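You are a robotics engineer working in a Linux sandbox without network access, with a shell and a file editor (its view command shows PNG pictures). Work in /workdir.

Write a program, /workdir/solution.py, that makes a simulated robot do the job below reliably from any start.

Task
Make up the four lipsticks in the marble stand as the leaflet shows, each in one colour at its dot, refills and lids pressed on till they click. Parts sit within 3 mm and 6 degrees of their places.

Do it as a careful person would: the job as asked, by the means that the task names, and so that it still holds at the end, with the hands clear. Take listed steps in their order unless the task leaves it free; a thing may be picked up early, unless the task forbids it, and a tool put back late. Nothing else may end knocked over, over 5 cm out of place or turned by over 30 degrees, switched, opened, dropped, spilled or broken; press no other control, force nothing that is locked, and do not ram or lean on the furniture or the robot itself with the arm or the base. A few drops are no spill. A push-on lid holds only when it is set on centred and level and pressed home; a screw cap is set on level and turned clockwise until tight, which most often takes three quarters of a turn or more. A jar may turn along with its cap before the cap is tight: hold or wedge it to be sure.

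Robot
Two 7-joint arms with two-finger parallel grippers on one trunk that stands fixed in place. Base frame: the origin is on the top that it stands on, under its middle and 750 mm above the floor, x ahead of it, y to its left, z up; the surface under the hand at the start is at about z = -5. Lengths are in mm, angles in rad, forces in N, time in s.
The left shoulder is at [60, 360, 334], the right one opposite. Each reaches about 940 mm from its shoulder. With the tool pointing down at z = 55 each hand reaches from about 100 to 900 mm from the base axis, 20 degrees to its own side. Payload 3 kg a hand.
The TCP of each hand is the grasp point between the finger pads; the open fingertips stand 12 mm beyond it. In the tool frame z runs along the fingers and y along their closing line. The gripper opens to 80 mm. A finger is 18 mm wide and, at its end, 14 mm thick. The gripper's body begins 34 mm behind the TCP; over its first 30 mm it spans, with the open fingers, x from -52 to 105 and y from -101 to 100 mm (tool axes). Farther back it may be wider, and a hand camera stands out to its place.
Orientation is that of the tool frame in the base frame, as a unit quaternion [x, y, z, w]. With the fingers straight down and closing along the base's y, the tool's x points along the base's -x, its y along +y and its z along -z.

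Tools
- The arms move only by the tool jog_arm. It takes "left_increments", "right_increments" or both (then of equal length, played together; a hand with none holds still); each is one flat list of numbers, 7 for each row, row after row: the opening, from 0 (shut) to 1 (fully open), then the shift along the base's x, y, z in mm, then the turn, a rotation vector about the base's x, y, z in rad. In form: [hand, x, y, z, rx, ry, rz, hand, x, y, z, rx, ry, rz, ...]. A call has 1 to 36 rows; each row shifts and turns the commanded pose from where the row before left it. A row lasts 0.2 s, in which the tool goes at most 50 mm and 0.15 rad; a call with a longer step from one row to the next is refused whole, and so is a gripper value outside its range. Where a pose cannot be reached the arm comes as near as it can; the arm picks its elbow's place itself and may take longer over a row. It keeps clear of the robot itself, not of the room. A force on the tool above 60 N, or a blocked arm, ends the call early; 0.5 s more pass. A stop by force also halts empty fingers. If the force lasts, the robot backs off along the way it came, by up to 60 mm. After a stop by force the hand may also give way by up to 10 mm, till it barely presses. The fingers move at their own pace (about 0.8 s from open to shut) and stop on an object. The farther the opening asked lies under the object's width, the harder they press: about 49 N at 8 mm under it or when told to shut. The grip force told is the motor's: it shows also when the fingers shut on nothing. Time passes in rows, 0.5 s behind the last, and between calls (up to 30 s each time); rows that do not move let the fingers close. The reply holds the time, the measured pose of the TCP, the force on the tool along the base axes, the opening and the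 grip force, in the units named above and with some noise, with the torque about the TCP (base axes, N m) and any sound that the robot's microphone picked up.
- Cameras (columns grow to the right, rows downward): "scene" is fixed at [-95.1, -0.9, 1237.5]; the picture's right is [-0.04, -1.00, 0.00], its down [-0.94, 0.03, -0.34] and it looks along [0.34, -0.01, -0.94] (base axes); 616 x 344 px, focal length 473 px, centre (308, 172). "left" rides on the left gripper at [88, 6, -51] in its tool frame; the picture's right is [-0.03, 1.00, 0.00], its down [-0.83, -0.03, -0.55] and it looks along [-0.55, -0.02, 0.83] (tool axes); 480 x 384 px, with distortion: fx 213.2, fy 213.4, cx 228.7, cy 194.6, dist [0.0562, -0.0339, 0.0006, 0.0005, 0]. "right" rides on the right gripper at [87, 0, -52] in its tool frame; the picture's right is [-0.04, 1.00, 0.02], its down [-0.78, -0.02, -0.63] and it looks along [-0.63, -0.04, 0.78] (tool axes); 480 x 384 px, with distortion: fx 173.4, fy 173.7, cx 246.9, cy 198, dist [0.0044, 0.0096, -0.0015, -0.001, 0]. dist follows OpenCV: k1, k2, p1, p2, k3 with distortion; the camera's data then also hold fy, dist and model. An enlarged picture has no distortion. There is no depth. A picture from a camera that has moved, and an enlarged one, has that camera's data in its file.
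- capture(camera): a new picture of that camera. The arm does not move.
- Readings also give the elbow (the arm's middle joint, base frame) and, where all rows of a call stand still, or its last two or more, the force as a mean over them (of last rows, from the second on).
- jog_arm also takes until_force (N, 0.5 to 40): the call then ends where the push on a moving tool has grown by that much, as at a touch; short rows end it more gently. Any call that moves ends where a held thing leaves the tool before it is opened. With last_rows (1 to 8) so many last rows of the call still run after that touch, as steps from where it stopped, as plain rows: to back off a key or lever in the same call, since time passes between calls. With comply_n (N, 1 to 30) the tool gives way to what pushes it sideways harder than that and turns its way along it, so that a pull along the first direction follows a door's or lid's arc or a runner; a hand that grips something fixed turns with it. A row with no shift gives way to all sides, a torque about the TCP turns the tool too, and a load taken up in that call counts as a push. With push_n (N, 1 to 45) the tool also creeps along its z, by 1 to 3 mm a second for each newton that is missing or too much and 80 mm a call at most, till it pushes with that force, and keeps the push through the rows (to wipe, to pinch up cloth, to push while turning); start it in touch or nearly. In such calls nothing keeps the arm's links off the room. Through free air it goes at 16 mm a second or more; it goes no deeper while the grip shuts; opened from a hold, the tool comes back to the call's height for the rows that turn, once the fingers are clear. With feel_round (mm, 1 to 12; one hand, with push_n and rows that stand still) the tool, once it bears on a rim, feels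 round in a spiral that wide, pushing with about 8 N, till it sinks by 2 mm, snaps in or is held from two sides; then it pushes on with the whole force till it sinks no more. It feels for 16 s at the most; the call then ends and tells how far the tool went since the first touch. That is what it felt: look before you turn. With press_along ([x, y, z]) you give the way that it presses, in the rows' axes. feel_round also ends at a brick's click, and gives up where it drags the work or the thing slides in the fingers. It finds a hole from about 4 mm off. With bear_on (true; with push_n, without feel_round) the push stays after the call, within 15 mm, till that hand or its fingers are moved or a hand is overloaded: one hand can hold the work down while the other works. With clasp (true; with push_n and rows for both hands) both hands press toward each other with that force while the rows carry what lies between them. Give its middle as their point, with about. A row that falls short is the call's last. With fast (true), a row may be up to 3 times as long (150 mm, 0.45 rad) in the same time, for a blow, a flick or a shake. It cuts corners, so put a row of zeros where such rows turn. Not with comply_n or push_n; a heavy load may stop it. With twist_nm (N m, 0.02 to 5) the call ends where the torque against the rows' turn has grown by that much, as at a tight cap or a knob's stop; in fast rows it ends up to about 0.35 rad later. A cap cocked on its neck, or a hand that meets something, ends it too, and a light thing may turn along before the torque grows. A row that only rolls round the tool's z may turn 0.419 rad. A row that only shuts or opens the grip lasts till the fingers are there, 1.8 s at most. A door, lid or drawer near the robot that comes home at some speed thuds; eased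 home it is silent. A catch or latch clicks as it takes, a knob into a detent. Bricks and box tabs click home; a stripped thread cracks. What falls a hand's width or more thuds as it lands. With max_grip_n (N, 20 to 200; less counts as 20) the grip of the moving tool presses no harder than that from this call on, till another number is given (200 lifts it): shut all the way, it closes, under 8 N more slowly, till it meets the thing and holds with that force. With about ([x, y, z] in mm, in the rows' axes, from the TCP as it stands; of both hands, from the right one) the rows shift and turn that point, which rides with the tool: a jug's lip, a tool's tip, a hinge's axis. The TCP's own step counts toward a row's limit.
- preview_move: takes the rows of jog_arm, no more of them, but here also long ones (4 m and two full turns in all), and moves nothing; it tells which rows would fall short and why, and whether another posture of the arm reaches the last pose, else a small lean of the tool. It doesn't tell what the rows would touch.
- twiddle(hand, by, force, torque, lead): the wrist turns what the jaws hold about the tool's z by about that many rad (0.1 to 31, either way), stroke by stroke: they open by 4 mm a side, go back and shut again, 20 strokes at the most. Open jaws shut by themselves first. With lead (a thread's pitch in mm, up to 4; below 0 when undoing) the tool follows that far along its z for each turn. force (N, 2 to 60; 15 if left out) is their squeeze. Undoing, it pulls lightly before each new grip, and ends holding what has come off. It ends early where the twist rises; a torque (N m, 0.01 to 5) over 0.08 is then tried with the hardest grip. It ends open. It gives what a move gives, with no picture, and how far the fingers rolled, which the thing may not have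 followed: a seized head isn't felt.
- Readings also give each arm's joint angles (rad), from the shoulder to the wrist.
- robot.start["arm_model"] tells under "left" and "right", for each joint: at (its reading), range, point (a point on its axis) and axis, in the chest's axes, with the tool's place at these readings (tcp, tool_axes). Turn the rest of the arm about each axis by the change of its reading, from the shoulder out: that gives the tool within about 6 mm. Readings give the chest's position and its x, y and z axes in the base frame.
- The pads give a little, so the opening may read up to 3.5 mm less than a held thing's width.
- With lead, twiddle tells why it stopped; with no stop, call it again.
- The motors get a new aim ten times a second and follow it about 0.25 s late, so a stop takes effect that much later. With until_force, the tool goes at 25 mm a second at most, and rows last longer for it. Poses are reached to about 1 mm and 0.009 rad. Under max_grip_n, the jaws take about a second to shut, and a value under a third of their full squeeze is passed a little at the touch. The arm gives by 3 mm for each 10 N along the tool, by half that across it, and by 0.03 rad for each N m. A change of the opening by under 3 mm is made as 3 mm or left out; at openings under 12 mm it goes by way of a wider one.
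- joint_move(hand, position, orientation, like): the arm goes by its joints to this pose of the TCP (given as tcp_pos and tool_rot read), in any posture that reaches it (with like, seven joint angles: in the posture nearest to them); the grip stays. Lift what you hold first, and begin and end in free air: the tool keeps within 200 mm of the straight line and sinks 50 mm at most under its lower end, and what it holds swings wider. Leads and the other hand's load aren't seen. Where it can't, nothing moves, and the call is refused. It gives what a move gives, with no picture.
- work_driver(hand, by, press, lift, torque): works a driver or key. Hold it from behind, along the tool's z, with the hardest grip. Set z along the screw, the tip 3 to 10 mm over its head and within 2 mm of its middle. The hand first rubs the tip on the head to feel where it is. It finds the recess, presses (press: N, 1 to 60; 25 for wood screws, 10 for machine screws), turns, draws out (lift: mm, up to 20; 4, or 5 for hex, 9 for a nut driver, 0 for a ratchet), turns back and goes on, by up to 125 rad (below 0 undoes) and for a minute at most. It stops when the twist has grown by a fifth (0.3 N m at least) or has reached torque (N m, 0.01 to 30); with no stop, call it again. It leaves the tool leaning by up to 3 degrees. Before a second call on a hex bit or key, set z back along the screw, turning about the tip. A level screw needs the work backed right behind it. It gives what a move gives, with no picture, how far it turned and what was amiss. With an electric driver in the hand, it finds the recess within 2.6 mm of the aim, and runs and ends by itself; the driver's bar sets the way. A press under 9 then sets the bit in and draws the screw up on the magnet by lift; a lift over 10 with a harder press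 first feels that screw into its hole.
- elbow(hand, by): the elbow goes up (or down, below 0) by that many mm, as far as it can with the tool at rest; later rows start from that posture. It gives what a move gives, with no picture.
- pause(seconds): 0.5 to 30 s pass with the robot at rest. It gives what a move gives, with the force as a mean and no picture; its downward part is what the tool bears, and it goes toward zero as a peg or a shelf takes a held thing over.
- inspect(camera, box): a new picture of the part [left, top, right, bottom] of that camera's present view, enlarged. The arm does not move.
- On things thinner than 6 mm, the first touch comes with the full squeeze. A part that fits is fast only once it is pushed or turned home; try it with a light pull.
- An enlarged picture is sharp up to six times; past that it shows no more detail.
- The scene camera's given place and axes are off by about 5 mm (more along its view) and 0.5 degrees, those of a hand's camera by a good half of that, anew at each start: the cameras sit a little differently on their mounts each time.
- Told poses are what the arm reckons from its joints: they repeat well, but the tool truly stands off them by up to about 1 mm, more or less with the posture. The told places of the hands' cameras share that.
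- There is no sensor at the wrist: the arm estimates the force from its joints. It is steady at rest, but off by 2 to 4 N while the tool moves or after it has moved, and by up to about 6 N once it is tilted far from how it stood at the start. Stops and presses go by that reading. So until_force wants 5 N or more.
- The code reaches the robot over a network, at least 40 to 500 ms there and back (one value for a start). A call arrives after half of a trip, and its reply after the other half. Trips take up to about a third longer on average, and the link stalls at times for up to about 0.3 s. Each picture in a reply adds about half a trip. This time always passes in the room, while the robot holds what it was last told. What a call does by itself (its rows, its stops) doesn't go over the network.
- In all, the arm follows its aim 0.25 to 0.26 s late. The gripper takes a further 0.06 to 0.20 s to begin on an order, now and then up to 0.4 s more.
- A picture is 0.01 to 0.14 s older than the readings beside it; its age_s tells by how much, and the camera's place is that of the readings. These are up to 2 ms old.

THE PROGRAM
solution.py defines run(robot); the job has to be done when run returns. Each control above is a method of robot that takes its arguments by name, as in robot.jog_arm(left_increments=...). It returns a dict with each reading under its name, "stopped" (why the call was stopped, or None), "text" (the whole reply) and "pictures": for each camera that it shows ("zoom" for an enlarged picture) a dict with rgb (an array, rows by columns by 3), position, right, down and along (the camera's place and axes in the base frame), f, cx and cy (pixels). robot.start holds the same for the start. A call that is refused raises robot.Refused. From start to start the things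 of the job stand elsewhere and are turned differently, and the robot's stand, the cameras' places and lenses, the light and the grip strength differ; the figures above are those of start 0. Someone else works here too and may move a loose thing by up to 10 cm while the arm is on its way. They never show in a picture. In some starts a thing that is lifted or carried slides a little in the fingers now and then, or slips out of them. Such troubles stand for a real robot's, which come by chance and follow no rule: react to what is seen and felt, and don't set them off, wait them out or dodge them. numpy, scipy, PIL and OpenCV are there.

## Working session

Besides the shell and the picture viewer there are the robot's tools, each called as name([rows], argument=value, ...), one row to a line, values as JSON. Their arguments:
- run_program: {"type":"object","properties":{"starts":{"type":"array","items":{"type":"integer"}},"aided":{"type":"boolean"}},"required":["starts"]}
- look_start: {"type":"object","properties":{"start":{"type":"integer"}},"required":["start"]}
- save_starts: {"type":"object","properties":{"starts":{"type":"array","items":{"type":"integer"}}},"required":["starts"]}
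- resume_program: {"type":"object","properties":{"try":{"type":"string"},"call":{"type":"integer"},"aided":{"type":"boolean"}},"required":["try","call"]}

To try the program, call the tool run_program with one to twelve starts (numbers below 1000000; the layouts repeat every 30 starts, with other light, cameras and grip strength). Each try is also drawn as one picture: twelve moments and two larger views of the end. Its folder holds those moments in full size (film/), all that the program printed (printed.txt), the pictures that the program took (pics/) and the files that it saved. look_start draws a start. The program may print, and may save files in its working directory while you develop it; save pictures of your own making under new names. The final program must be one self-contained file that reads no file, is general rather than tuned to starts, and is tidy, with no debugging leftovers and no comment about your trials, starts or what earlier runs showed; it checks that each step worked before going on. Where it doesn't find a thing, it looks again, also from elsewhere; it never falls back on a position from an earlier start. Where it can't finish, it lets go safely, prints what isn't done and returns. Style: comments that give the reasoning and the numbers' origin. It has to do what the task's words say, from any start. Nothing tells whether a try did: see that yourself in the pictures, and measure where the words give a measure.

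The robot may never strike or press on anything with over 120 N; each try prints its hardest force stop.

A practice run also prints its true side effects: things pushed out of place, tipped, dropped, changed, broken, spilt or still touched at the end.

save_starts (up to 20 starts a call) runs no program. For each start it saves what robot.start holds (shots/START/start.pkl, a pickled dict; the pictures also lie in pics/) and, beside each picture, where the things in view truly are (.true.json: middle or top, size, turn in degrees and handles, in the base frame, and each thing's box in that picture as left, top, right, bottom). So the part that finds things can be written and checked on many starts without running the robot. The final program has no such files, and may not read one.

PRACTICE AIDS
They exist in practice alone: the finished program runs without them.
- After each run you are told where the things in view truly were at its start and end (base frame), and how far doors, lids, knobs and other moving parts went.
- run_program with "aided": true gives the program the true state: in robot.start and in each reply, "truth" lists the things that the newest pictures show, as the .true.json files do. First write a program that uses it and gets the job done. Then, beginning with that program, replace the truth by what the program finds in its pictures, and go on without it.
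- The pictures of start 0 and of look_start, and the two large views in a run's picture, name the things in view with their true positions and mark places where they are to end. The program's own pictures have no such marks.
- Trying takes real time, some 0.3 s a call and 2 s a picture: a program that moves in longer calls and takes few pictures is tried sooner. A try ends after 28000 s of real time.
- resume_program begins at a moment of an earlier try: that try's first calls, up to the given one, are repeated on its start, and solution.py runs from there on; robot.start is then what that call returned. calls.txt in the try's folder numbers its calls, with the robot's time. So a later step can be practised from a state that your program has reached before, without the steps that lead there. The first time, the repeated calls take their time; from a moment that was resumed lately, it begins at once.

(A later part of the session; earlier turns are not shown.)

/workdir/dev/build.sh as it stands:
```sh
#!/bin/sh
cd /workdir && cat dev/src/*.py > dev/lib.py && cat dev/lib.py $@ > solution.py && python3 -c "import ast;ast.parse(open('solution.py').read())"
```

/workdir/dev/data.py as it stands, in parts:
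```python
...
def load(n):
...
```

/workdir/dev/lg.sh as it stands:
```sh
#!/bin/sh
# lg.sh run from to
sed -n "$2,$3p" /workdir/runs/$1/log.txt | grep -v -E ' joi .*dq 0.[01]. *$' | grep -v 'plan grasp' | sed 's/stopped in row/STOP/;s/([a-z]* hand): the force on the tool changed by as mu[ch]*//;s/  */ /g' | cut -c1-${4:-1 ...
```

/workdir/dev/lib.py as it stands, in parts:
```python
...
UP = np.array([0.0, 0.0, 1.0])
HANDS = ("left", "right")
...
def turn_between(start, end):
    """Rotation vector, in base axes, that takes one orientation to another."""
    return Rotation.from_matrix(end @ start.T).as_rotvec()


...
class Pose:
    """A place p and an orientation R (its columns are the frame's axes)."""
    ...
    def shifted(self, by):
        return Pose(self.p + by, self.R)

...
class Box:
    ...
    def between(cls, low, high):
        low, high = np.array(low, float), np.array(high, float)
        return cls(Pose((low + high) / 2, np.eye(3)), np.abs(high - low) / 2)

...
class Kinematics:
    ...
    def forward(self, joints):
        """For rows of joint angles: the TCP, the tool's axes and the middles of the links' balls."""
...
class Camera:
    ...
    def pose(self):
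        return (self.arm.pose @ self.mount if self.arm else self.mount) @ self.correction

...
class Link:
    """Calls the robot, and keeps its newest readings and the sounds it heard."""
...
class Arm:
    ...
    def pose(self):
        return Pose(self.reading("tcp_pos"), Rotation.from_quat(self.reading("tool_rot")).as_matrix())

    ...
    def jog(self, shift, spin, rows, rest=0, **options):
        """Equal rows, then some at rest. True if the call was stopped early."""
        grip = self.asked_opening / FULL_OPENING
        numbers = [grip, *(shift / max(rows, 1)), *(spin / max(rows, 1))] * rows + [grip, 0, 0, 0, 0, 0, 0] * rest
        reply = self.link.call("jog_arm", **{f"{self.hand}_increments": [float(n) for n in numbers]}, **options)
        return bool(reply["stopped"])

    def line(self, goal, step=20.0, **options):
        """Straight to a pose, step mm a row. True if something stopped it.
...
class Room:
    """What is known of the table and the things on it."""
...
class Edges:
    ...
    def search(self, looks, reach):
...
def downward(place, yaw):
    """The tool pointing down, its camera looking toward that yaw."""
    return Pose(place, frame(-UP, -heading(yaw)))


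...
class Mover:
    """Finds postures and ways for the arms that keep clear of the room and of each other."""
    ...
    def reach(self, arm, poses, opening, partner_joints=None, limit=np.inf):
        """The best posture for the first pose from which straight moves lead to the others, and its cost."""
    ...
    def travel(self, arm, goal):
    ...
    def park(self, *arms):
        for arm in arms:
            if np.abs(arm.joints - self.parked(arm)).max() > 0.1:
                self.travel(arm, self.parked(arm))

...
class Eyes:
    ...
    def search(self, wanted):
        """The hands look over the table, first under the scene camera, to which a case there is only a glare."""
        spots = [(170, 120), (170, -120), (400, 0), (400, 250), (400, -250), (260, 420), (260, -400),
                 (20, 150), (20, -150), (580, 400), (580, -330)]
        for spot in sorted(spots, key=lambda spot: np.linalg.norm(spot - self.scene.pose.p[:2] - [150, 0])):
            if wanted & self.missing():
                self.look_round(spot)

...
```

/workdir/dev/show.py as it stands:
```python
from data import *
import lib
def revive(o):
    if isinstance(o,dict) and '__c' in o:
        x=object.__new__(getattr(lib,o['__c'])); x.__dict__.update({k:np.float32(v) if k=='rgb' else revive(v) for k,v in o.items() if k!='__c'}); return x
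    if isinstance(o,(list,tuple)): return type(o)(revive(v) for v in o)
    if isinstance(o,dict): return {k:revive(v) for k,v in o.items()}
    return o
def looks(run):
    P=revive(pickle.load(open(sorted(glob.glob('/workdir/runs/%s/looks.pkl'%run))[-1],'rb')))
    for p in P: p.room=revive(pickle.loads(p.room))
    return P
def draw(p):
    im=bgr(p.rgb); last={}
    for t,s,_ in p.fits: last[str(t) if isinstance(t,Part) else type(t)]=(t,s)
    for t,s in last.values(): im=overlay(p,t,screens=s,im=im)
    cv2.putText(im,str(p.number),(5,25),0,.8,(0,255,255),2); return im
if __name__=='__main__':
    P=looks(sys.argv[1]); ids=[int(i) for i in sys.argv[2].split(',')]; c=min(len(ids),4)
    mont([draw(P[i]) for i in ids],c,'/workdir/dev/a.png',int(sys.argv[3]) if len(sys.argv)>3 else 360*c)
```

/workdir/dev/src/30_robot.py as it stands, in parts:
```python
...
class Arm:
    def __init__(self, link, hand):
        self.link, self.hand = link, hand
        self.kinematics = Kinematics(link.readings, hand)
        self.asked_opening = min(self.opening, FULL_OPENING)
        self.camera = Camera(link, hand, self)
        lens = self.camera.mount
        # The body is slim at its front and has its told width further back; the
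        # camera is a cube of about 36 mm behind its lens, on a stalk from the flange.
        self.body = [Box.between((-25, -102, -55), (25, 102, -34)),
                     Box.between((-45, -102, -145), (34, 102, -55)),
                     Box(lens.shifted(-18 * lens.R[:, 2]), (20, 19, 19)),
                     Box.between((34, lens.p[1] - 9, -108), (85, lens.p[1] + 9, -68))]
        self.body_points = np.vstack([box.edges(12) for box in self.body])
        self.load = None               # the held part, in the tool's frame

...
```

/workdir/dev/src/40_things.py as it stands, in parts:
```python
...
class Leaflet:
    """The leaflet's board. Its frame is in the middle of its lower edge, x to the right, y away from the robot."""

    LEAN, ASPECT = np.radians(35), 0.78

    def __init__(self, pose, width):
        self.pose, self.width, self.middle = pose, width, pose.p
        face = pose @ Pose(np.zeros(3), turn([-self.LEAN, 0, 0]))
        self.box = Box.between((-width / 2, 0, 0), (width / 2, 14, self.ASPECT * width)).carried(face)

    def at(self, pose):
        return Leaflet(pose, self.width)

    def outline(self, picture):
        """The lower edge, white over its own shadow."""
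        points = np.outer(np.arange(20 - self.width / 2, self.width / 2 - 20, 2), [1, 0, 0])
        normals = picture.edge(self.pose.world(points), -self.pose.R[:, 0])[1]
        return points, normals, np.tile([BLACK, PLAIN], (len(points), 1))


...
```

```bash
cd /workdir
python3 - <<'EOF'
import re
def sub(f,a,b):
    s=open(f).read(); assert s.count(a)==1,(f,a,s.count(a)); open(f,'w').write(s.replace(a,b))
sub('dev/src/40_things.py','LEAN, ASPECT = np.radians(35), 0.78','LEAN, ASPECT = np.radians(30), 0.73')
sub('dev/src/30_robot.py','''        # The body is slim at its front and has its told width further back; the
        # camera is a cube of about 36 mm behind its lens, on a stalk from the flange.
        self.body = [Box.between((-25, -102, -55), (25, 102, -34)),
                     Box.between((-45, -102, -145), (34, 102, -55)),
''','''        # The body is slim at its front and widens toward the wrist. Its told span in x comes from a
        # small block on one side and, on the other, the camera: a cube behind its lens, on a stalk.
        self.body = [Box.between((-22, -102, -70), (22, 102, -34)),
                     Box.between((-45, -102, -145), (34, 102, -70)),
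                     Box.between((-52, -16, -82), (-30, 16, -45)),
''')
EOF
cat dev/mock.py dev/mkrooms.py dev/data.py; dev/build.sh dev/dbg.py
```

```text
from why import *
class FakeLink:
    def __init__(s,n): s.start=pickle.load(open(f'/workdir/shots/{n%30}/start.pkl','rb')); s.readings=dict(s.start); s.sounds=[]; s.n=0
    def call(s,c,**k):
        if c=='capture': return s.start
        if c=='joint_move':
            h=k['hand']; s.n+=1; s.readings.update({h+'_tcp_pos':k['position'],h+'_tool_rot':k['orientation'],h+'_joint angles':k['like']})
        return dict(stopped=None,text='')
def rig(n,room):
    link=FakeLink(n); arms=[Arm(link,h) for h in HANDS]; m=Mover(arms,room)
    for a in arms: a.take_posture(m.parked(a))
    return link,arms,m,Planner(m)
def put(arm,pose):
    Q=arm.kinematics.postures(pose); arm.take_posture(Q[np.argmin(np.linalg.norm(Q-arm.joints,axis=1))])
if __name__=='__main__':
  import time
  V=os.environ.get('V')
  for n in [int(a) for a in sys.argv[1:]] or STARTS:
    room=pickle.load(open('rooms.pkl','rb'))[n]
    link,arms,m,pl=rig(n,room); job=object.__new__(Job); job.room=room; job.planner=pl; job.setbacks=collections.Counter(); out=[]; t0=time.time()
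    for kind in KINDS:
        while (keys:=[k for k in room.loose if k[0]==kind]):
            key=job.next_part(keys); part=room.loose[key]; o=pl.grasp(part)
            if not o:
                g=pl.nudge(part); out.append(f'NOGRASP {part} nudge {g and g.poses[-1].p-g.poses[1].p}')
                if g and len(out)<18: room.loose[key]=part.at(part.pose.shifted(g.poses[-1].p-g.poses[1].p))
                else: del room.loose[key]
                continue
            a=o.arm; link.readings[a.hand+'_opening']=o.opening; m.go(o); del room.loose[key]
            a.load=as_load(part,o.poses[1]); a.load_width=link.readings[a.hand+'_opening']=o.grip.span; put(a,o.poses[-1]); s=f'{kind[0]}{key[1]}{a.hand[0].upper()}{o.cost:.1f}'+('E' if o.grip.squeeze<200 else '')
            if not held_by_top(a.load):
                h=pl.handover(a)
                if not h:
                    f=pl.free_place(a); m.go(f); room.loose[key]=a.load.at(f.poses[1]@a.load.pose); a.load=None; out.append(s+'>down'); 
                    if len(out)>20: break
                    continue
                b=m.partner(a); link.readings[b.hand+'_opening']=36; m.travel(a,h[0]); m.travel(b,h[1]); put(b,backed(b.pose,-HOVER)); b.load=a.held.at(b.pose.inverse()@a.held.pose); a.load=None; s+='h%d'%a.pose.p[2]; put(a,backed(a.pose,40)); a=b
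            i=pl.insertion(a,a.load); m.go(i); a.load=None; room.seated.add(key); put(a,i.poses[2].shifted(60*UP)); out.append(s+'/%.1f'%i.cost); V and print(out[-1],link.n,'%.0fs'%(time.time()-t0),flush=True)
        room.seated|={(kind,c) for c in range(4)}
    print(n,*out,'moves',link.n,'%.0fs'%(time.time()-t0))
from data import *
R={}
for n in STARTS:
    d,room,T=scene_room(n); room.loose={k:p for k,(p,_) in find_parts(TopView(T,*WORK_AREA,room.table+10,.8),room).items()}; R[n]=room
pickle.dump(R,open('rooms.pkl','wb'))
import sys,glob,pickle,os
os.system('cd /workdir && cat dev/src/*.py > dev/lib.py')
sys.path.insert(0,'/workdir/dev')
from lib import *
from mont import mont
STARTS=[2,3,9,18,19,22,23,24,25]
def load(n):
    d=pickle.load(open(sorted(glob.glob('/workdir/runs/01[23]_start%d/data.pkl'%n))[-1],'rb'))
    for p in d['pics']:
        tool=None if p['tool'] is None else Pose(*p['tool'])
        bl=[] if tool is None else [b.carried(tool) for b in finger_boxes(p['opening'])+[Box.between((-25,-102,-55),(25,102,-34))]]
        p['pic']=Picture(np.float32(p['rgb']),p['f'],p['centre'],Pose(p['p'],p['R']),tool,bl)
    d['get']=lambda n:[t for t in d['truth'] if t['name'].endswith(n)]
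    d['tag']=lambda tag,cam=None:[p['pic'] for p in d['pics'] if p['tag']==tag and cam in(None,p['cam'])]
    return d
def bgr(rgb): return np.clip(rgb,0,255).astype(np.uint8)[...,::-1].copy()
def true_stand(d):
    S=d['get']('stand')[0]; c=np.array(S['centre']); c[2]=S['foot_top_z'][1]
    return Stand(Pose(c,frame(UP,heading(np.radians(S['yaw'])))),S['size'][0]/220,range(4))
def balance(d):
    S=true_stand(d); u,v=np.meshgrid(np.arange(-90,90,2.),np.arange(-22,22,2.)); M=S.pose.world(np.stack([u,v,0*u],-1))
    for cam in('scene','left','right'):
        ps=d['tag']('tile') if cam=='scene' else d['tag']('wide',cam)
        m=np.median(np.vstack([p.sample(p.project(M))[p.shows(M)] for p in ps]),axis=0)
        for p in d['pics']:
            if p['cam']==cam: p['pic'].rgb*=np.float32(m.mean()/m)
    return d
def overlay(p,thing,reach=0.8,screens=(),k=1,im=None):
    e=Edges(p,thing,reach,screens)
    if im is None: im=cv2.resize(bgr(p.rgb),None,fx=k,fy=k,interpolation=cv2.INTER_CUBIC)
    for q,f,w,m in zip(p.project(thing.pose.world(e.points)),e.pixels,e.weights,e.misses(thing.pose)):
        cv2.circle(im,tuple(int(round(v*16)) for v in (q+.5)*k-.5),20,(0,255,0) if w>.3 and abs(m)<.6 else (255,0,0),-1,cv2.LINE_AA,4)
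    return im
def calibrated(n,verbose=False):
    d=balance(load(n)); S=true_stand(d); views=[]
    for cam in HANDS:
        for p in d['tag']('cal',cam):
            s,q=fit(S,p,(5,5,5,.005,.005,.03),7)
            if q>.65: views.append((cam,p,s))
    C,T,_=calibrate(views,S,np.mean(list(d['touch'].values()))-12.4)
    if verbose:
        print(n,'stand',T.pose.p-S.pose.p,'scale %.4f %.4f'%(T.scale,S.scale))
        for h in HANDS:
            r=[]
            for hand,picture,seen in views:
                if hand!=h: continue
                holes = Stand.HOLES[picture.shows(seen.pose.world(Stand.HOLES * seen.scale), 40)]
                r.append((picture.pose@C[h]).world(picture.pose.local(seen.pose.world(holes * seen.scale)) * T.scale / seen.scale)-T.pose.world(holes*T.scale))
            r=np.vstack(r); print('   ',h,C[h].p,np.degrees(turn_between(np.eye(3),C[h].R)),'rms',r.std(0),'max',abs(r).max(0))
    for p in d['pics']:
        if p['cam'] in C: p['pic'].pose=p['pic'].pose@C[p['cam']]
    d['stand']=T; d['table']=T.pose.p[2]-24*T.scale
    return d
np.set_printoptions(precision=2,suppress=True,linewidth=170)
def correct_scene(pics,seen,true):
    pts=np.vstack([Stand.HOLES,Stand.DOTS]); told=pics[0].pose
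    rays=unit(told.local(seen.pose.world(pts*seen.scale)))
    def misses(x):
        local=(told@Pose(x[:3],turn(x[3:]))).local(true.pose.world(pts*true.scale))
        return np.r_[np.cross(local,rays).ravel()/0.3,x/[5,5,10,.009,.009,.009]]
    x=least_squares(misses,np.zeros(6),x_scale='jac').x; return Pose(x[:3],turn(x[3:]))
def compare(d,found):
    out=[]
    for t in d['get']('case')+d['get']('k refill')+d['get']('lid'):
        m=[(np.linalg.norm(p.middle-t['centre']),p,q) for p,q in found.values()]; m=min(m,key=lambda a:a[0]) if m else (99,)
        if m[0]>20: out.append('MISS:'+t['name'][9:]); continue
        e,p,q=m; ok=t['name'].endswith(p.kind) and abs(np.degrees(angle_between(p.axis,UP))-t['tilt'])<30
        out.append(('' if ok else 'WRONG:')+'%s%d:%.0f/%.1f'%(p.kind[0],p.colour,e,q))
    return ' '.join(out)+' n=%d'%len(found)
PAL=np.array([[255,0,0],[255,130,0],[255,120,220],[120,0,255],[200,255,0],[60,60,60],[0,0,0]],float)
def scene_room(n):
    d=calibrated(n); room=Room(); T=d['tag']('tile'); S=d['stand']
    s=find_stand(TopView(T,S.pose.p[:2]-160,S.pose.p[:2]+160,5,.8),room); C=correct_scene(T,s,S)
    for p in T: p.pose=p.pose@C
    room.stand=S; room.table=d['table']; L=d['get']('leaflet')[0]; R=turn(UP*np.radians(L['yaw'])); c=np.array(L['centre']); c[2]=room.table+4
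    room.leaflet=Leaflet(Pose(c-R[:,1]*(L['size'][1]/2-1),R),L['size'][0]); r=d['get']('rack')[0]
    room.rack=Rack(Pose([*r['centre'][:2],room.table+10*S.scale],turn(UP*np.radians(r['yaw']))),S.scale)
    return d,room,T
```

```bash
cd /workdir && dev/lg.sh 017_start18 118 146 130; echo; dev/lg.sh 017_start22 227 256 130; echo;  dev/lg.sh 017_start14 356 384 130
```

```text
 #86 136s jog r [327.7 283. 23.6] F [-0.5 -1. -0.5] o 35.9 
 #87 138s jog r [327.6 283. 23.7] F [-0.4 -1.1 0. ] o 20.7 
 #88 139s jog r [327.6 283. 23.7] F [-0.2 -1.1 0.1] o 20.7 
 #89 140s jog r [328. 282.2 43.9] F [-0.8 -2.3 -1.1] o 20.7 
 #90 142s jog r [327.7 281.6 97.8] F [-0.5 -0.6 -1.6] o 20.7 
INSERT right
 see_seat right
 fit pic26 red case sup 0.99 d [-0.3 -0.5 -0.6] rot [0. 0.2 0. ]
 fit pic26 Stand sup 0.92 d [-0.4 0.1 -0. ] rot [ 0. -0. 0.]
 #93 148s jog r [357.7 86.1 55.7] F [-1.4 -0.3 0.1] o 20.7 
 #94 149s jog r [357.5 88.4 49.7] F [-1.9 0.3 -0.4] o 20.7 
 #95 151s jog r [357.9 87.5 44.5] F [-0.6 -1.6 -0.8] o 20.7 STOP 5 
 #96 153s jog r [357.7 87.5 83.6] F [-0.3 -0.8 -1.7] o 20.7 
RECOVER the red case did not go in
 #97 154s jog r [357.5 87.5 111.5] F [-1.5 -1.2 -1.8] o 20.7 
INSERT right
 see_seat right
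 fit pic27 red case sup 1.00 d [-0. 0. 0.2] rot [ 0. -0.2 -0. ]
 fit pic27 Stand sup 0.93 d [-0.1 0.6 0.1] rot [ 0. -0. 0.2]
 #100 157s jog r [356.4 88.3 57. ] F [-1.9 -0.7 0.4] o 20.7 
 #101 159s jog r [357.6 87.4 48.9] F [-0.5 -0.7 -0.4] o 20.7 
 #102 161s jog r [357.1 87.3 31.3] F [-0.9 -0.2 1.2] o 20.7 STOP 9 
 #103 163s jog r [357.1 87.3 31.2] F [-0.9 -0.3 0.8] o 31.7 
 #104 164s jog r [355.9 86.7 90.5] F [-1.5 -2.1 -1.6] o 31.7 
 sits_home right ('case', 0)
 fit pic28 Stand sup 0.80 d [-0.2 -0.2 -0. ] rot [-0. 0. 0.1]
 fit pic28 red case sup 0.95 d [-0.1 0.2 -0.9] rot [-0.1 0.1 -0. ]

 see_seat left
 fit pic35 purple refill sup 0.91 d [-0.1 0.2 -0.4] rot [-0. 0. 0.]
 fit pic35 Stand sup 0.80 d [0.4 0.2 0. ] rot [-0. -0. 0.]
 fit pic35 purple case sup 0.69 d [-0.1 -0.2 0. ] rot [0. 0. 0.]
 #159 308s jog l [303.9 -25.9 89.3] F [0.4 2. 2. ] o 18.2 
 #160 310s jog l [304.4 -25.6 81.9] F [0.3 1. 1.9] o 18.2 
 #161 312s jog l [305.2 -27.5 77. ] F [-0.4 1.9 4.9] o 18.2 STOP 5 
 #162 314s jog l [304.2 -26.6 100.9] F [0.2 0.8 1.4] o 18.2 
RECOVER the purple refill did not go in
 #163 315s jog l [304.3 -26.4 119. ] F [0.2 1.5 0.6] o 18.2 
INSERT left
 see_seat left
 fit pic36 purple refill sup 0.93 d [-0. -0.1 -0.1] rot [-0. -0. 0.]
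 fit pic36 Stand sup 0.86 d [-0.2 0.1 -0.1] rot [ 0. 0. -0.1]
 fit pic36 purple case sup 0.82 d [ 0.1 -0.7 0. ] rot [0. 0. 0.]
 #166 319s jog l [303.6 -26.7 88.7] F [0.5 0.9 1.7] o 18.2 
 #167 321s jog l [305. -25.8 82.2] F [0.4 0.3 2.4] o 18.2 
 #168 324s jog l [304.2 -27.2 61.8] F [0.1 1.5 2.4] o 18.2 STOP 10 heard: snap
PRESS left 
 #169 326s jog l [304.2 -27.2 62. ] F [0.1 1.3 2.4] o 28.1 
 #170 328s jog l [303.7 -27.8 122.4] F [0.4 2. 1.9] o 28.1 
 sits_home left ('refill', 3)
 fit pic37 Stand sup 0.83 d [ 0.4 -1.3 -0.1] rot [-0. 0. 0.2]

INSERT right
 see_seat right
 fit pic43 pink refill sup 0.96 d [-0. -0.6 -0.1] rot [-0.1 -0.2 -0. ]
 fit pic43 Stand sup 0.85 d [ 0.1 -0.2 -0. ] rot [ 0. 0. -0.]
 fit pic43 pink case sup 0.55 d [1.2 0.7 0. ] rot [0. 0. 0.]
 #253 388s jog r [311.3 153.5 85.4] F [-0.5 0.7 -0.6] o 16.4 
 #254 389s jog r [309.6 153.8 78.8] F [-0.4 1.1 0.5] o 16.4 
 #255 390s jog r [310.2 154.5 75.2] F [-0.8 1.2 0.3] o 16.4 STOP 5 
 #256 392s jog r [310. 153.7 125.8] F [-0.8 1. -1.2] o 16.4 
RECOVER the pink refill did not go in
INSERT right
 see_seat right
 fit pic44 pink refill sup 0.95 d [-0. 0.3 0.2] rot [-0.2 -0.1 -0. ]
 fit pic44 Stand sup 0.80 d [-0.1 0.5 -0.2] rot [-0. -0. -0.]
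 fit pic44 pink case sup 0.65 d [-0.1 -0.7 0. ] rot [0. 0. 0.]
 #259 396s jog r [308.4 152.4 85.7] F [-0.9 0.4 0.2] o 16.4 
 #260 397s jog r [308.3 152.3 78.2] F [1.3 1.3 1.2] o 16.4 
 #261 400s jog r [309.2 153.1 60.8] F [0.5 0.7 0.7] o 16.4 STOP 10 
PRESS right 
 #262 401s jog r [309. 152.7 60.8] F [0.6 0.1 3.4] o 16.4 
 #263 402s jog r [309.1 153.4 60.5] F [ 0. -0.1 8.1] o 16.4 
 #264 404s jog r [309.4 153.9 60.4] F [-0.3 0.1 12.3] o 16.4 
 #265 405s jog r [309.3 154.1 60.4] F [-1.4 -2.1 17.2] o 16.4 
```

```bash
cd /workdir && cat > /tmp/e.py <<'EOF'


def run(robot):
    import pickle
    link = Link(robot); arms = [Arm(link, h) for h in HANDS]
    room = Room(); room.table = -300.0
    mover = Mover(arms, room); rng = np.random.default_rng(1); out = []
    for arm in arms: arm.line(Pose([*arm.pose.p[:2], 400], arm.pose.R), 40.0)
    for A in arms:
        mover.park(*arms)
        for k in range(9):
            while True:
                P = downward([rng.uniform(280, 380), rng.uniform(-150, 150), 180], rng.uniform(-3, 3))
                q, c = mover.reach(A, [P, P.shifted(-70 * UP)], 80)
                if c < 2: break
            mover.travel(A, q)
            pl, ax, _ = A.kinematics.forward(q); aim = Pose(pl[0], ax[0]); row = []
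            def note(): row.append([*(A.pose.p - aim.p), *turn_between(aim.R, A.pose.R)])
            note()
            for d, rows, rest, o in (([*rng.uniform(-1.5, 1.5, 2), -20], 1, 0, {}), ([0, 0, -7], 2, 2, {}), ([0, 0, -7], 2, 0, {}), ([0, 0, -4], 2, 0, dict(until_force=7)), ([0, 0, -10], 4, 0, dict(until_force=7)), ([0, 0, 0], 0, 3, {}), ([0, 0, 30], 3, 0, {})):
                A.jog(np.array(d, float), np.zeros(3), rows, rest, **o); aim = aim.shifted(d); note()
            out.append(row)
    pickle.dump(np.array(out), open('r.pkl', 'wb'))
EOF
dev/build.sh /tmp/e.py
```

```text
(no output)
```

run_program(starts=[0], aided=true)

```text
start 0: the program ran to its end; ended at 259 s after 155 calls; force stops 0; side effects: none; picture: runs/022_start0/film.png
truly, at the start (base frame, mm): lipstick stand middle [320.0, -38.0, 6.0], turned -69.0 degrees; lipstick case middle [354.0, 224.0, 12.0], turned -46.0 degrees; lipstick case middle [416.0, 150.0, 12.0], turned 28.0 degrees; lipstick case middle [310.0, 134.0, 12.0], turned 16.0 degrees; lipstick case middle [352.0, -266.0, 12.0], turned 116.0 degrees; lipstick refill middle [423.0, -17.0, 28.0], turned -28.0 degrees; lipstick lid middle [496.0, 242.0, 6.0], turned 39.0 degrees; lipstick refill middle [471.0, -130.0, 3.0], turned -4.0 degrees; lipstick lid middle [428.0, -193.0, 6.0], turned -85.0 degrees; lipstick refill middle [423.0, 207.0, 3.0], turned 86.0 degrees; lipstick lid middle [247.0, -169.0, 6.0], turned 52.0 degrees; lipstick refill middle [423.0, 31.0, 28.0], turned -125.0 degrees; lipstick lid middle [286.0, -307.0, 6.0], turned 98.0 degrees; leaflet middle [620.0, -41.0, 119.0], turned -90.0 degrees; refill rack middle [423.0, 7.0, 5.0], turned -90.0 degrees
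truly, at the end (base frame, mm): lipstick stand middle [320.0, -38.0, 6.0], turned -69.0 degrees; lipstick case middle [354.0, 224.0, 12.0], turned -46.0 degrees; lipstick case middle [416.0, 150.0, 12.0], turned 28.0 degrees; lipstick case middle [310.0, 134.0, 12.0], turned 16.0 degrees; lipstick case middle [352.0, -266.0, 12.0], turned 116.0 degrees; lipstick refill middle [423.0, -17.0, 28.0], turned -28.0 degrees; lipstick lid middle [496.0, 242.0, 6.0], turned 39.0 degrees; lipstick refill middle [471.0, -130.0, 3.0], turned -4.0 degrees; lipstick lid middle [428.0, -193.0, 6.0], turned -85.0 degrees; lipstick refill middle [423.0, 207.0, 3.0], turned 86.0 degrees; lipstick lid middle [247.0, -169.0, 6.0], turned 52.0 degrees; lipstick refill middle [423.0, 31.0, 28.0], turned -125.0 degrees; lipstick lid middle [286.0, -307.0, 6.0], turned 98.0 degrees; refill rack middle [423.0, 7.0, 5.0], turned -90.0 degrees; leaflet middle [620.0, -41.0, 119.0], turned -90.0 degrees
```

```bash
cd /workdir && python3 - <<'EOF'
import pickle,glob,numpy as np
np.set_printoptions(precision=2,suppress=True,linewidth=170)
r=pickle.load(open(sorted(glob.glob('runs/*/r.pkl'))[-1],'rb'))
for x in r[::2]: print(' | '.join('%4.1f %4.1f'%tuple(v[:2]) for v in x))
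print('rms xy',np.sqrt((r[...,:2]**2).sum(-1).mean(0)));print('z',r[...,2].mean(0),r[...,2].std(0));print('rot deg',np.degrees(np.sqrt((r[...,3:5]**2).sum(-1).mean(0))))
print('diff',np.sqrt((np.diff(r[...,:2],axis=1)**2).sum(-1).mean(0)));print('vs first',np.sqrt(((r[...,:2]-r[:,:1,:2])**2).sum(-1).mean(0)))
print('rotdiff',np.degrees(np.sqrt((np.diff(r[...,3:5],axis=1)**2).sum(-1).mean(0))))
EOF
```

```text
-0.5  0.2 | -0.3  0.0 | -0.4  0.1 | -0.3 -0.1 | -0.0 -0.1 | -0.0 -0.4 | -0.0 -0.3 | -0.6  0.1
-0.3 -0.1 | -0.4 -0.3 | -0.4  0.0 | -0.0 -0.2 | -0.1 -0.2 | -0.0  0.3 | -0.0  0.3 | -0.1  0.1
 0.1  0.5 | -0.1  0.3 |  0.0  0.2 |  0.2  0.3 |  0.1  0.2 |  0.4  0.1 |  0.5  0.1 | -0.7  0.2
 0.3  0.1 | -0.0  0.1 | -0.0  0.1 | -0.1 -0.1 | -0.3 -0.1 | -0.1 -0.2 | -0.1 -0.2 | -0.5  0.0
-0.3  0.1 | -0.0  0.7 | -0.0  0.7 |  0.3  0.3 |  0.3  0.3 |  0.1  0.1 |  0.2  0.1 |  0.4 -0.2
 0.3  0.3 | -0.0 -0.2 | -0.0 -0.4 |  0.4 -0.2 |  0.2  0.6 |  0.1  0.5 | -0.2  0.6 |  0.1  0.1
 0.2 -0.4 |  0.3 -0.6 |  0.3  0.0 |  0.2  0.0 | -0.1  0.0 | -0.2  0.2 | -0.3  0.1 |  0.3 -0.3
-0.1 -0.5 |  0.6  0.5 |  0.3 -0.3 |  0.4 -0.2 |  0.4 -0.2 |  0.5 -0.4 |  0.5 -0.4 | -0.1 -0.1
-0.2  0.2 | -0.2  0.1 | -0.2  0.1 |  0.2  0.2 |  0.2  0.3 | -0.1  0.1 | -0.1  0.1 |  0.0 -0.3
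rms xy [0.37 0.49 0.4  0.35 0.37 0.35 0.36 0.41]
z [-0.04 -0.09 -0.01 -0.1   0.07 -0.04  0.06  0.02] [0.28 0.44 0.2  0.21 0.27 0.32 0.28 0.27]
rot deg [0.18 0.21 0.19 0.19 0.19 0.19 0.19 0.19]
diff [0.61 0.32 0.44 0.44 0.39 0.11 0.57]
vs first [0.   0.61 0.53 0.41 0.54 0.51 0.52 0.56]
rotdiff [0.1  0.06 0.07 0.07 0.05 0.05 0.08]
```

```bash
cd /workdir && dev/lg.sh 017_start7 326 386 130; cd dev; python3 - <<'EOF'
import re
L=open('/workdir/runs/017_start7/log.txt').read().splitlines()
print(sorted({int(m.group(1)) for l in L[326:460] if (m:=re.search(r'pic(\d+)',l))}))
EOF
```

```text
 look_closely right ('refill', 2)
 fit pic40 Rack sup 0.84 d [ 1.5 -0.4 0. ] rot [ 0. 0. -0.2]
 note_parts 
 pink refill [391 -23 1] [0. 1. 0.]
 fit pic40 pink refill sup 0.86 d [ 0. -0.1 0. ] rot [ 0. -0. -0.]
 #199 337s jog r [389.7 -23. 48.2] F [-0.1 -1.6 -1.7] o 69.9 
 #200 339s jog r [390. -24.5 7.2] F [-1.9 0.6 -1.1] o 69.9 
 #201 341s jog r [389.9 -24.6 7.1] F [-1.7 0.4 -0.8] o 55.3 
 #202 342s jog r [389.9 -24.6 7.1] F [-1.6 0.3 -1. ] o 55.3 
 #203 343s jog r [390.1 -23.1 26.6] F [-0.9 -1.4 -2.1] o 55.3 
 #204 345s jog r [389.4 -23. 81.8] F [-0.4 -1.5 -2.5] o 55.3 
HAND_OVER right
 plan handover right -> none 0.1s
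PUT_DOWN right
 plan free_place right -> right cost 0.5 w 55.3 o 67.3 z [-0. -0. -1.] x [-1. 0. 0.] 0.0s
 #206 349s jog r [358.4 81.1 27. ] F [ 0.9 -1.9 -2.2] o 55.3 
 #207 352s jog r [358.4 80.1 7.2] F [-1.5 -2.9 -1.2] o 55.3 STOP 10 
 #208 353s jog r [358.4 80.1 7.1] F [-1.3 -2.9 -2. ] o 67.2 
 #209 354s jog r [358.4 79.5 82.2] F [-1.5 -0.4 -0.2] o 67.2 
PICK ('refill', 2)
 look_closely left ('refill', 2)
 note_parts 
 pink refill [363 81 1] [0. 1. 0.]
 fit pic41 pink refill sup 0.92 d [ 0.1 0. -0. ] rot [ 0.2 -0. -0. ]
 #216 365s jog l [362.3 45. 48.3] F [ 0. -0.4 0.4] o 27.0 
 #217 367s jog l [362.5 53.5 9.6] F [ 2.3 -0.6 1.4] o 27.0 
 #218 368s jog l [362.5 53.5 9.7] F [ 2. -0.5 1.6] o 11.7 
 #219 369s jog l [362.5 53.5 9.7] F [ 2.4 -0.2 1.5] o 11.7 
 #220 371s jog l [361.8 53.9 27.9] F [ 0.4 -2.8 -2.6] o 11.9 
 #221 372s jog l [362.7 54.5 83.2] F [-1.2 -2.1 -2.1] o 11.9 
HAND_OVER left
 plan handover left -> ok 0.2s
 #222 375s jog r [ 399.6 -324.4 619.7] F [ 0. -2.6 -1.6] o 31.3 
 fit pic42 pink refill sup 0.03 d [ 0. 0. -0.] rot [ 0. 0. -0.]
 fit pic42 pink refill sup 0.31 d [-3.8 -0.4 4.2] rot [ 0. -2. -0.]
 fit pic42 pink refill sup 0.13 d [-0. -0.1 -0.1] rot [-0. 0.6 0. ]
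 fit pic42 pink refill sup 0.34 d [-2.6 -0.4 2.8] rot [-0. -3.2 0. ]
 fit pic42 pink refill sup 0.31 d [ 0.6 -0.4 -0.5] rot [ 0. -3.4 -0. ]
 fit pic42 pink refill sup 0.26 d [-0.8 -0.3 0.9] rot [-0. -2.9 0. ]
 fit pic42 pink refill sup 0.14 d [ 1.4 -0.1 -1.2] rot [-0. -3.3 0. ]
 fit pic42 pink refill sup 0.15 d [-0.8 -0.2 0.7] rot [-0. 2.4 0. ]
RECOVER the pink refill is not to be made out in the left hand
HAND_OVER left
 plan handover left -> ok 0.2s
[40, 41, 42, 43, 44, 45, 46]
```

```bash
cd /workdir/dev && python3 show.py 017_start7 40,41,42,45 1600; sed -n 425,450p ../runs/017_start7/log.txt | grep -E 'pink refill \[|jog|plan' | cut -c1-140; grep -n 'plan grasp pink refill' ../runs/017_start7/log.txt | sed -n 7,11p; cat src/50_fitting.py | head -75
```

```text
  plan free_place left -> left cost 0.5 w 11.9 o 23.9 z [-0.2  0.  -1. ] x [-1.   0.   0.2] 0.0s
   #255 430s jog l [386.7  99.9  29.6] F [ 0.7 -0.1  0.5] o 11.9  
   #256 433s jog l [388.5 100.2  14.5] F [-1.1 -1.  -0.3] o 11.9  stopped in row 9 (left hand): the force on the tool changed by as much
   #257 434s jog l [387.7 100.1  14.4] F [-0.4 -1.1  0.6] o 24.0  
   #258 435s jog l [386.9 100.1  84.4] F [-1.7 -0.1 -1.9] o 24.0  
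  plan grasp pink refill -> left cost 0.3 w 12.8 o 26.8 z [-0.  0. -1.] x [ 1. -0. -0.] 0.0s
   #259 436s jog l [387.  100.   84.2] F [-0.8  0.4 -1.9] o 26.9  
     pink refill [363 103   1] [-1.  0.  0.]
  plan grasp pink refill -> left cost -0.9 w 12.8 o 26.8 z [-0.  0. -1.] x [ 1. -0. -0.] 0.0s
   #262 443s jog l [386.8 102.5  48.3] F [-0.9 -2.   1.1] o 26.9  
   #263 445s jog l [385.9 102.6   7.8] F [ 0.5 -3.2  1.2] o 26.9  
   #264 446s jog l [385.9 102.6   7.9] F [ 0.6 -3.1  1.6] o 12.1  
   #265 447s jog l [385.9 102.6   7.9] F [ 0.5 -3.3  1.7] o 12.1  
   #266 449s jog l [386.8 102.7  26.6] F [-1.1 -1.2 -2.6] o 12.1  
   #267 450s jog l [385.7 102.7  82. ] F [-1.6 -2.2 -2.8] o 12.1  
360:  plan grasp pink refill -> left cost 0.1 w 12.8 o 26.8 z [ 0.   0.2 -1. ] x [0.  1.  0.2] 0.0s
437:  plan grasp pink refill -> left cost 0.3 w 12.8 o 26.8 z [-0.  0. -1.] x [ 1. -0. -0.] 0.0s
444:  plan grasp pink refill -> left cost -0.9 w 12.8 o 26.8 z [-0.  0. -1.] x [ 1. -0. -0.] 0.0s


# ---------------------------------------------------- fitting things to edges


def likeness(rgb, level, palest=0.14):
    """How much each pixel is like each look (last axis), from 0 to 1. level is the table's brightness."""
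    hsv = cv2.cvtColor(np.float32(rgb).reshape(-1, 1, 3), cv2.COLOR_RGB2HSV).reshape(rgb.shape)
    hue, saturation, value = (hsv[..., 0] - 180) % 360 + 180, hsv[..., 1], hsv[..., 2]
    coloured = ramp(saturation, palest, 0.32) * ramp(saturation * value, 7, 20)
    # Balanced on the marble, the hues run purple 265, pink 328, red 353, orange 380 and
    # gold 402. Pink is paler than red and gold paler than orange, so those borders slant.
    borders = [245, 295, 352 - 16 * saturation, 368, 380 + 14 * saturation, 432]
    past = [ramp(hue - border, -3, 3) for border in borders]
    purple, pink, red, orange, gold = (coloured * (a - b) for a, b in zip(past, past[1:]))
    black = ramp(value / level, 0.62, 0.3) * (1 - coloured)
    return np.stack([red, orange, pink, purple, gold, black, 0 * black], axis=-1)


class Edges:
    """Where a picture shows a thing's edges, searched up to reach mm from where they are expected."""

    def __init__(self, picture, thing, reach, screens=()):
        points, normals, looks = thing.outline(picture)
        places = thing.pose.world(points)
        keep = (looks[:, 0] != looks[:, 1]) & picture.shows(places, 4)
        for screen in screens:
            keep &= ~screen.hides(picture.pose.p, places, 1.0)
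        self.picture, self.points, self.normals = picture, points[keep], normals[keep]
        self.mm = picture.pixel_size(thing.middle)
        self.pixels, self.weights = picture.project(places[keep]), np.zeros(keep.sum())
        if keep.any():
            self.search(looks[keep], reach / self.mm)

    def search(self, looks, reach):
        step = max(1.0, reach / 14)
        offsets = np.arange(-int(reach / step) - 6, int(reach / step) + 7) * step
        lines = self.pixels[:, None] + offsets[:, None] * self.normals[:, None]
        beside = self.normals[:, None, ::-1] * [-1, 1]
        rgb = np.mean([self.picture.sample(lines + k * beside) for k in (-1.2, 0, 1.2)], axis=0)
        like = likeness(rgb, self.picture.level, palest=0.03)
        # Black has to stand out against shadows too, so here it counts by the ratio of brightness.
        like[..., BLACK] = -np.log(rgb.max(axis=-1) + 8)
        rows = np.arange(len(lines))
        change = ndimage.gaussian_filter1d(like[rows, :, looks[:, 1]] - like[rows, :, looks[:, 0]], 1.6, order=1) * 5
        best = 4 + np.argmax((np.minimum(change, 1.2) * (1 - 0.4 * np.abs(offsets) / offsets[-1]))[:, 4:-4], axis=1)
        # The looks tell which edge it is; the steepest change of colour next to it tells where exactly.
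        steep = np.linalg.norm(ndimage.gaussian_filter1d(rgb, 0.8, axis=1, order=1), axis=-1)
        peak = best - 2 + np.argmax(steep[rows[:, None], best[:, None] + np.arange(-2, 3)], axis=1)
        before, at, after = (steep[rows, peak + k] for k in (-1, 0, 1))
        fraction = np.clip((after - before) / np.maximum(2 * (2 * at - before - after), 1e-6), -0.5, 0.5)
        self.pixels = self.pixels + (offsets[peak] + fraction * step)[:, None] * self.normals
        self.weights = ramp(change[rows, best], 0.15, 0.5)

    def misses(self, pose):
        """How far, in mm, the edges of the thing at that pose lie from those found."""
        return dot(self.picture.project(pose.world(self.points)) - self.pixels, self.normals) * self.mm

    def support(self, pose):
        """The share of the expected edges that are there."""
        hits = (np.abs(self.misses(pose)) < max(0.6, self.mm)) & (self.weights > 0.3)
        return hits.sum() / max(len(hits), 30)


def fit(thing, picture, slack, reach=4.0, screens=(), axes=np.eye(3)):
    """Move a thing onto its edges. Returns it and the share of its edges that were found.

    slack tells how far it may be off along (mm) and about (rad) the given axes; 0 holds it.
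    """
    def moved(x):
        spin = turn(axes @ (x[3:] * slack[3:]))
        place = thing.middle + spin @ (thing.pose.p - thing.middle) + axes @ (x[:3] * slack[:3])
        return Pose(place, spin @ thing.pose.R)

    x = np.zeros(6)
```

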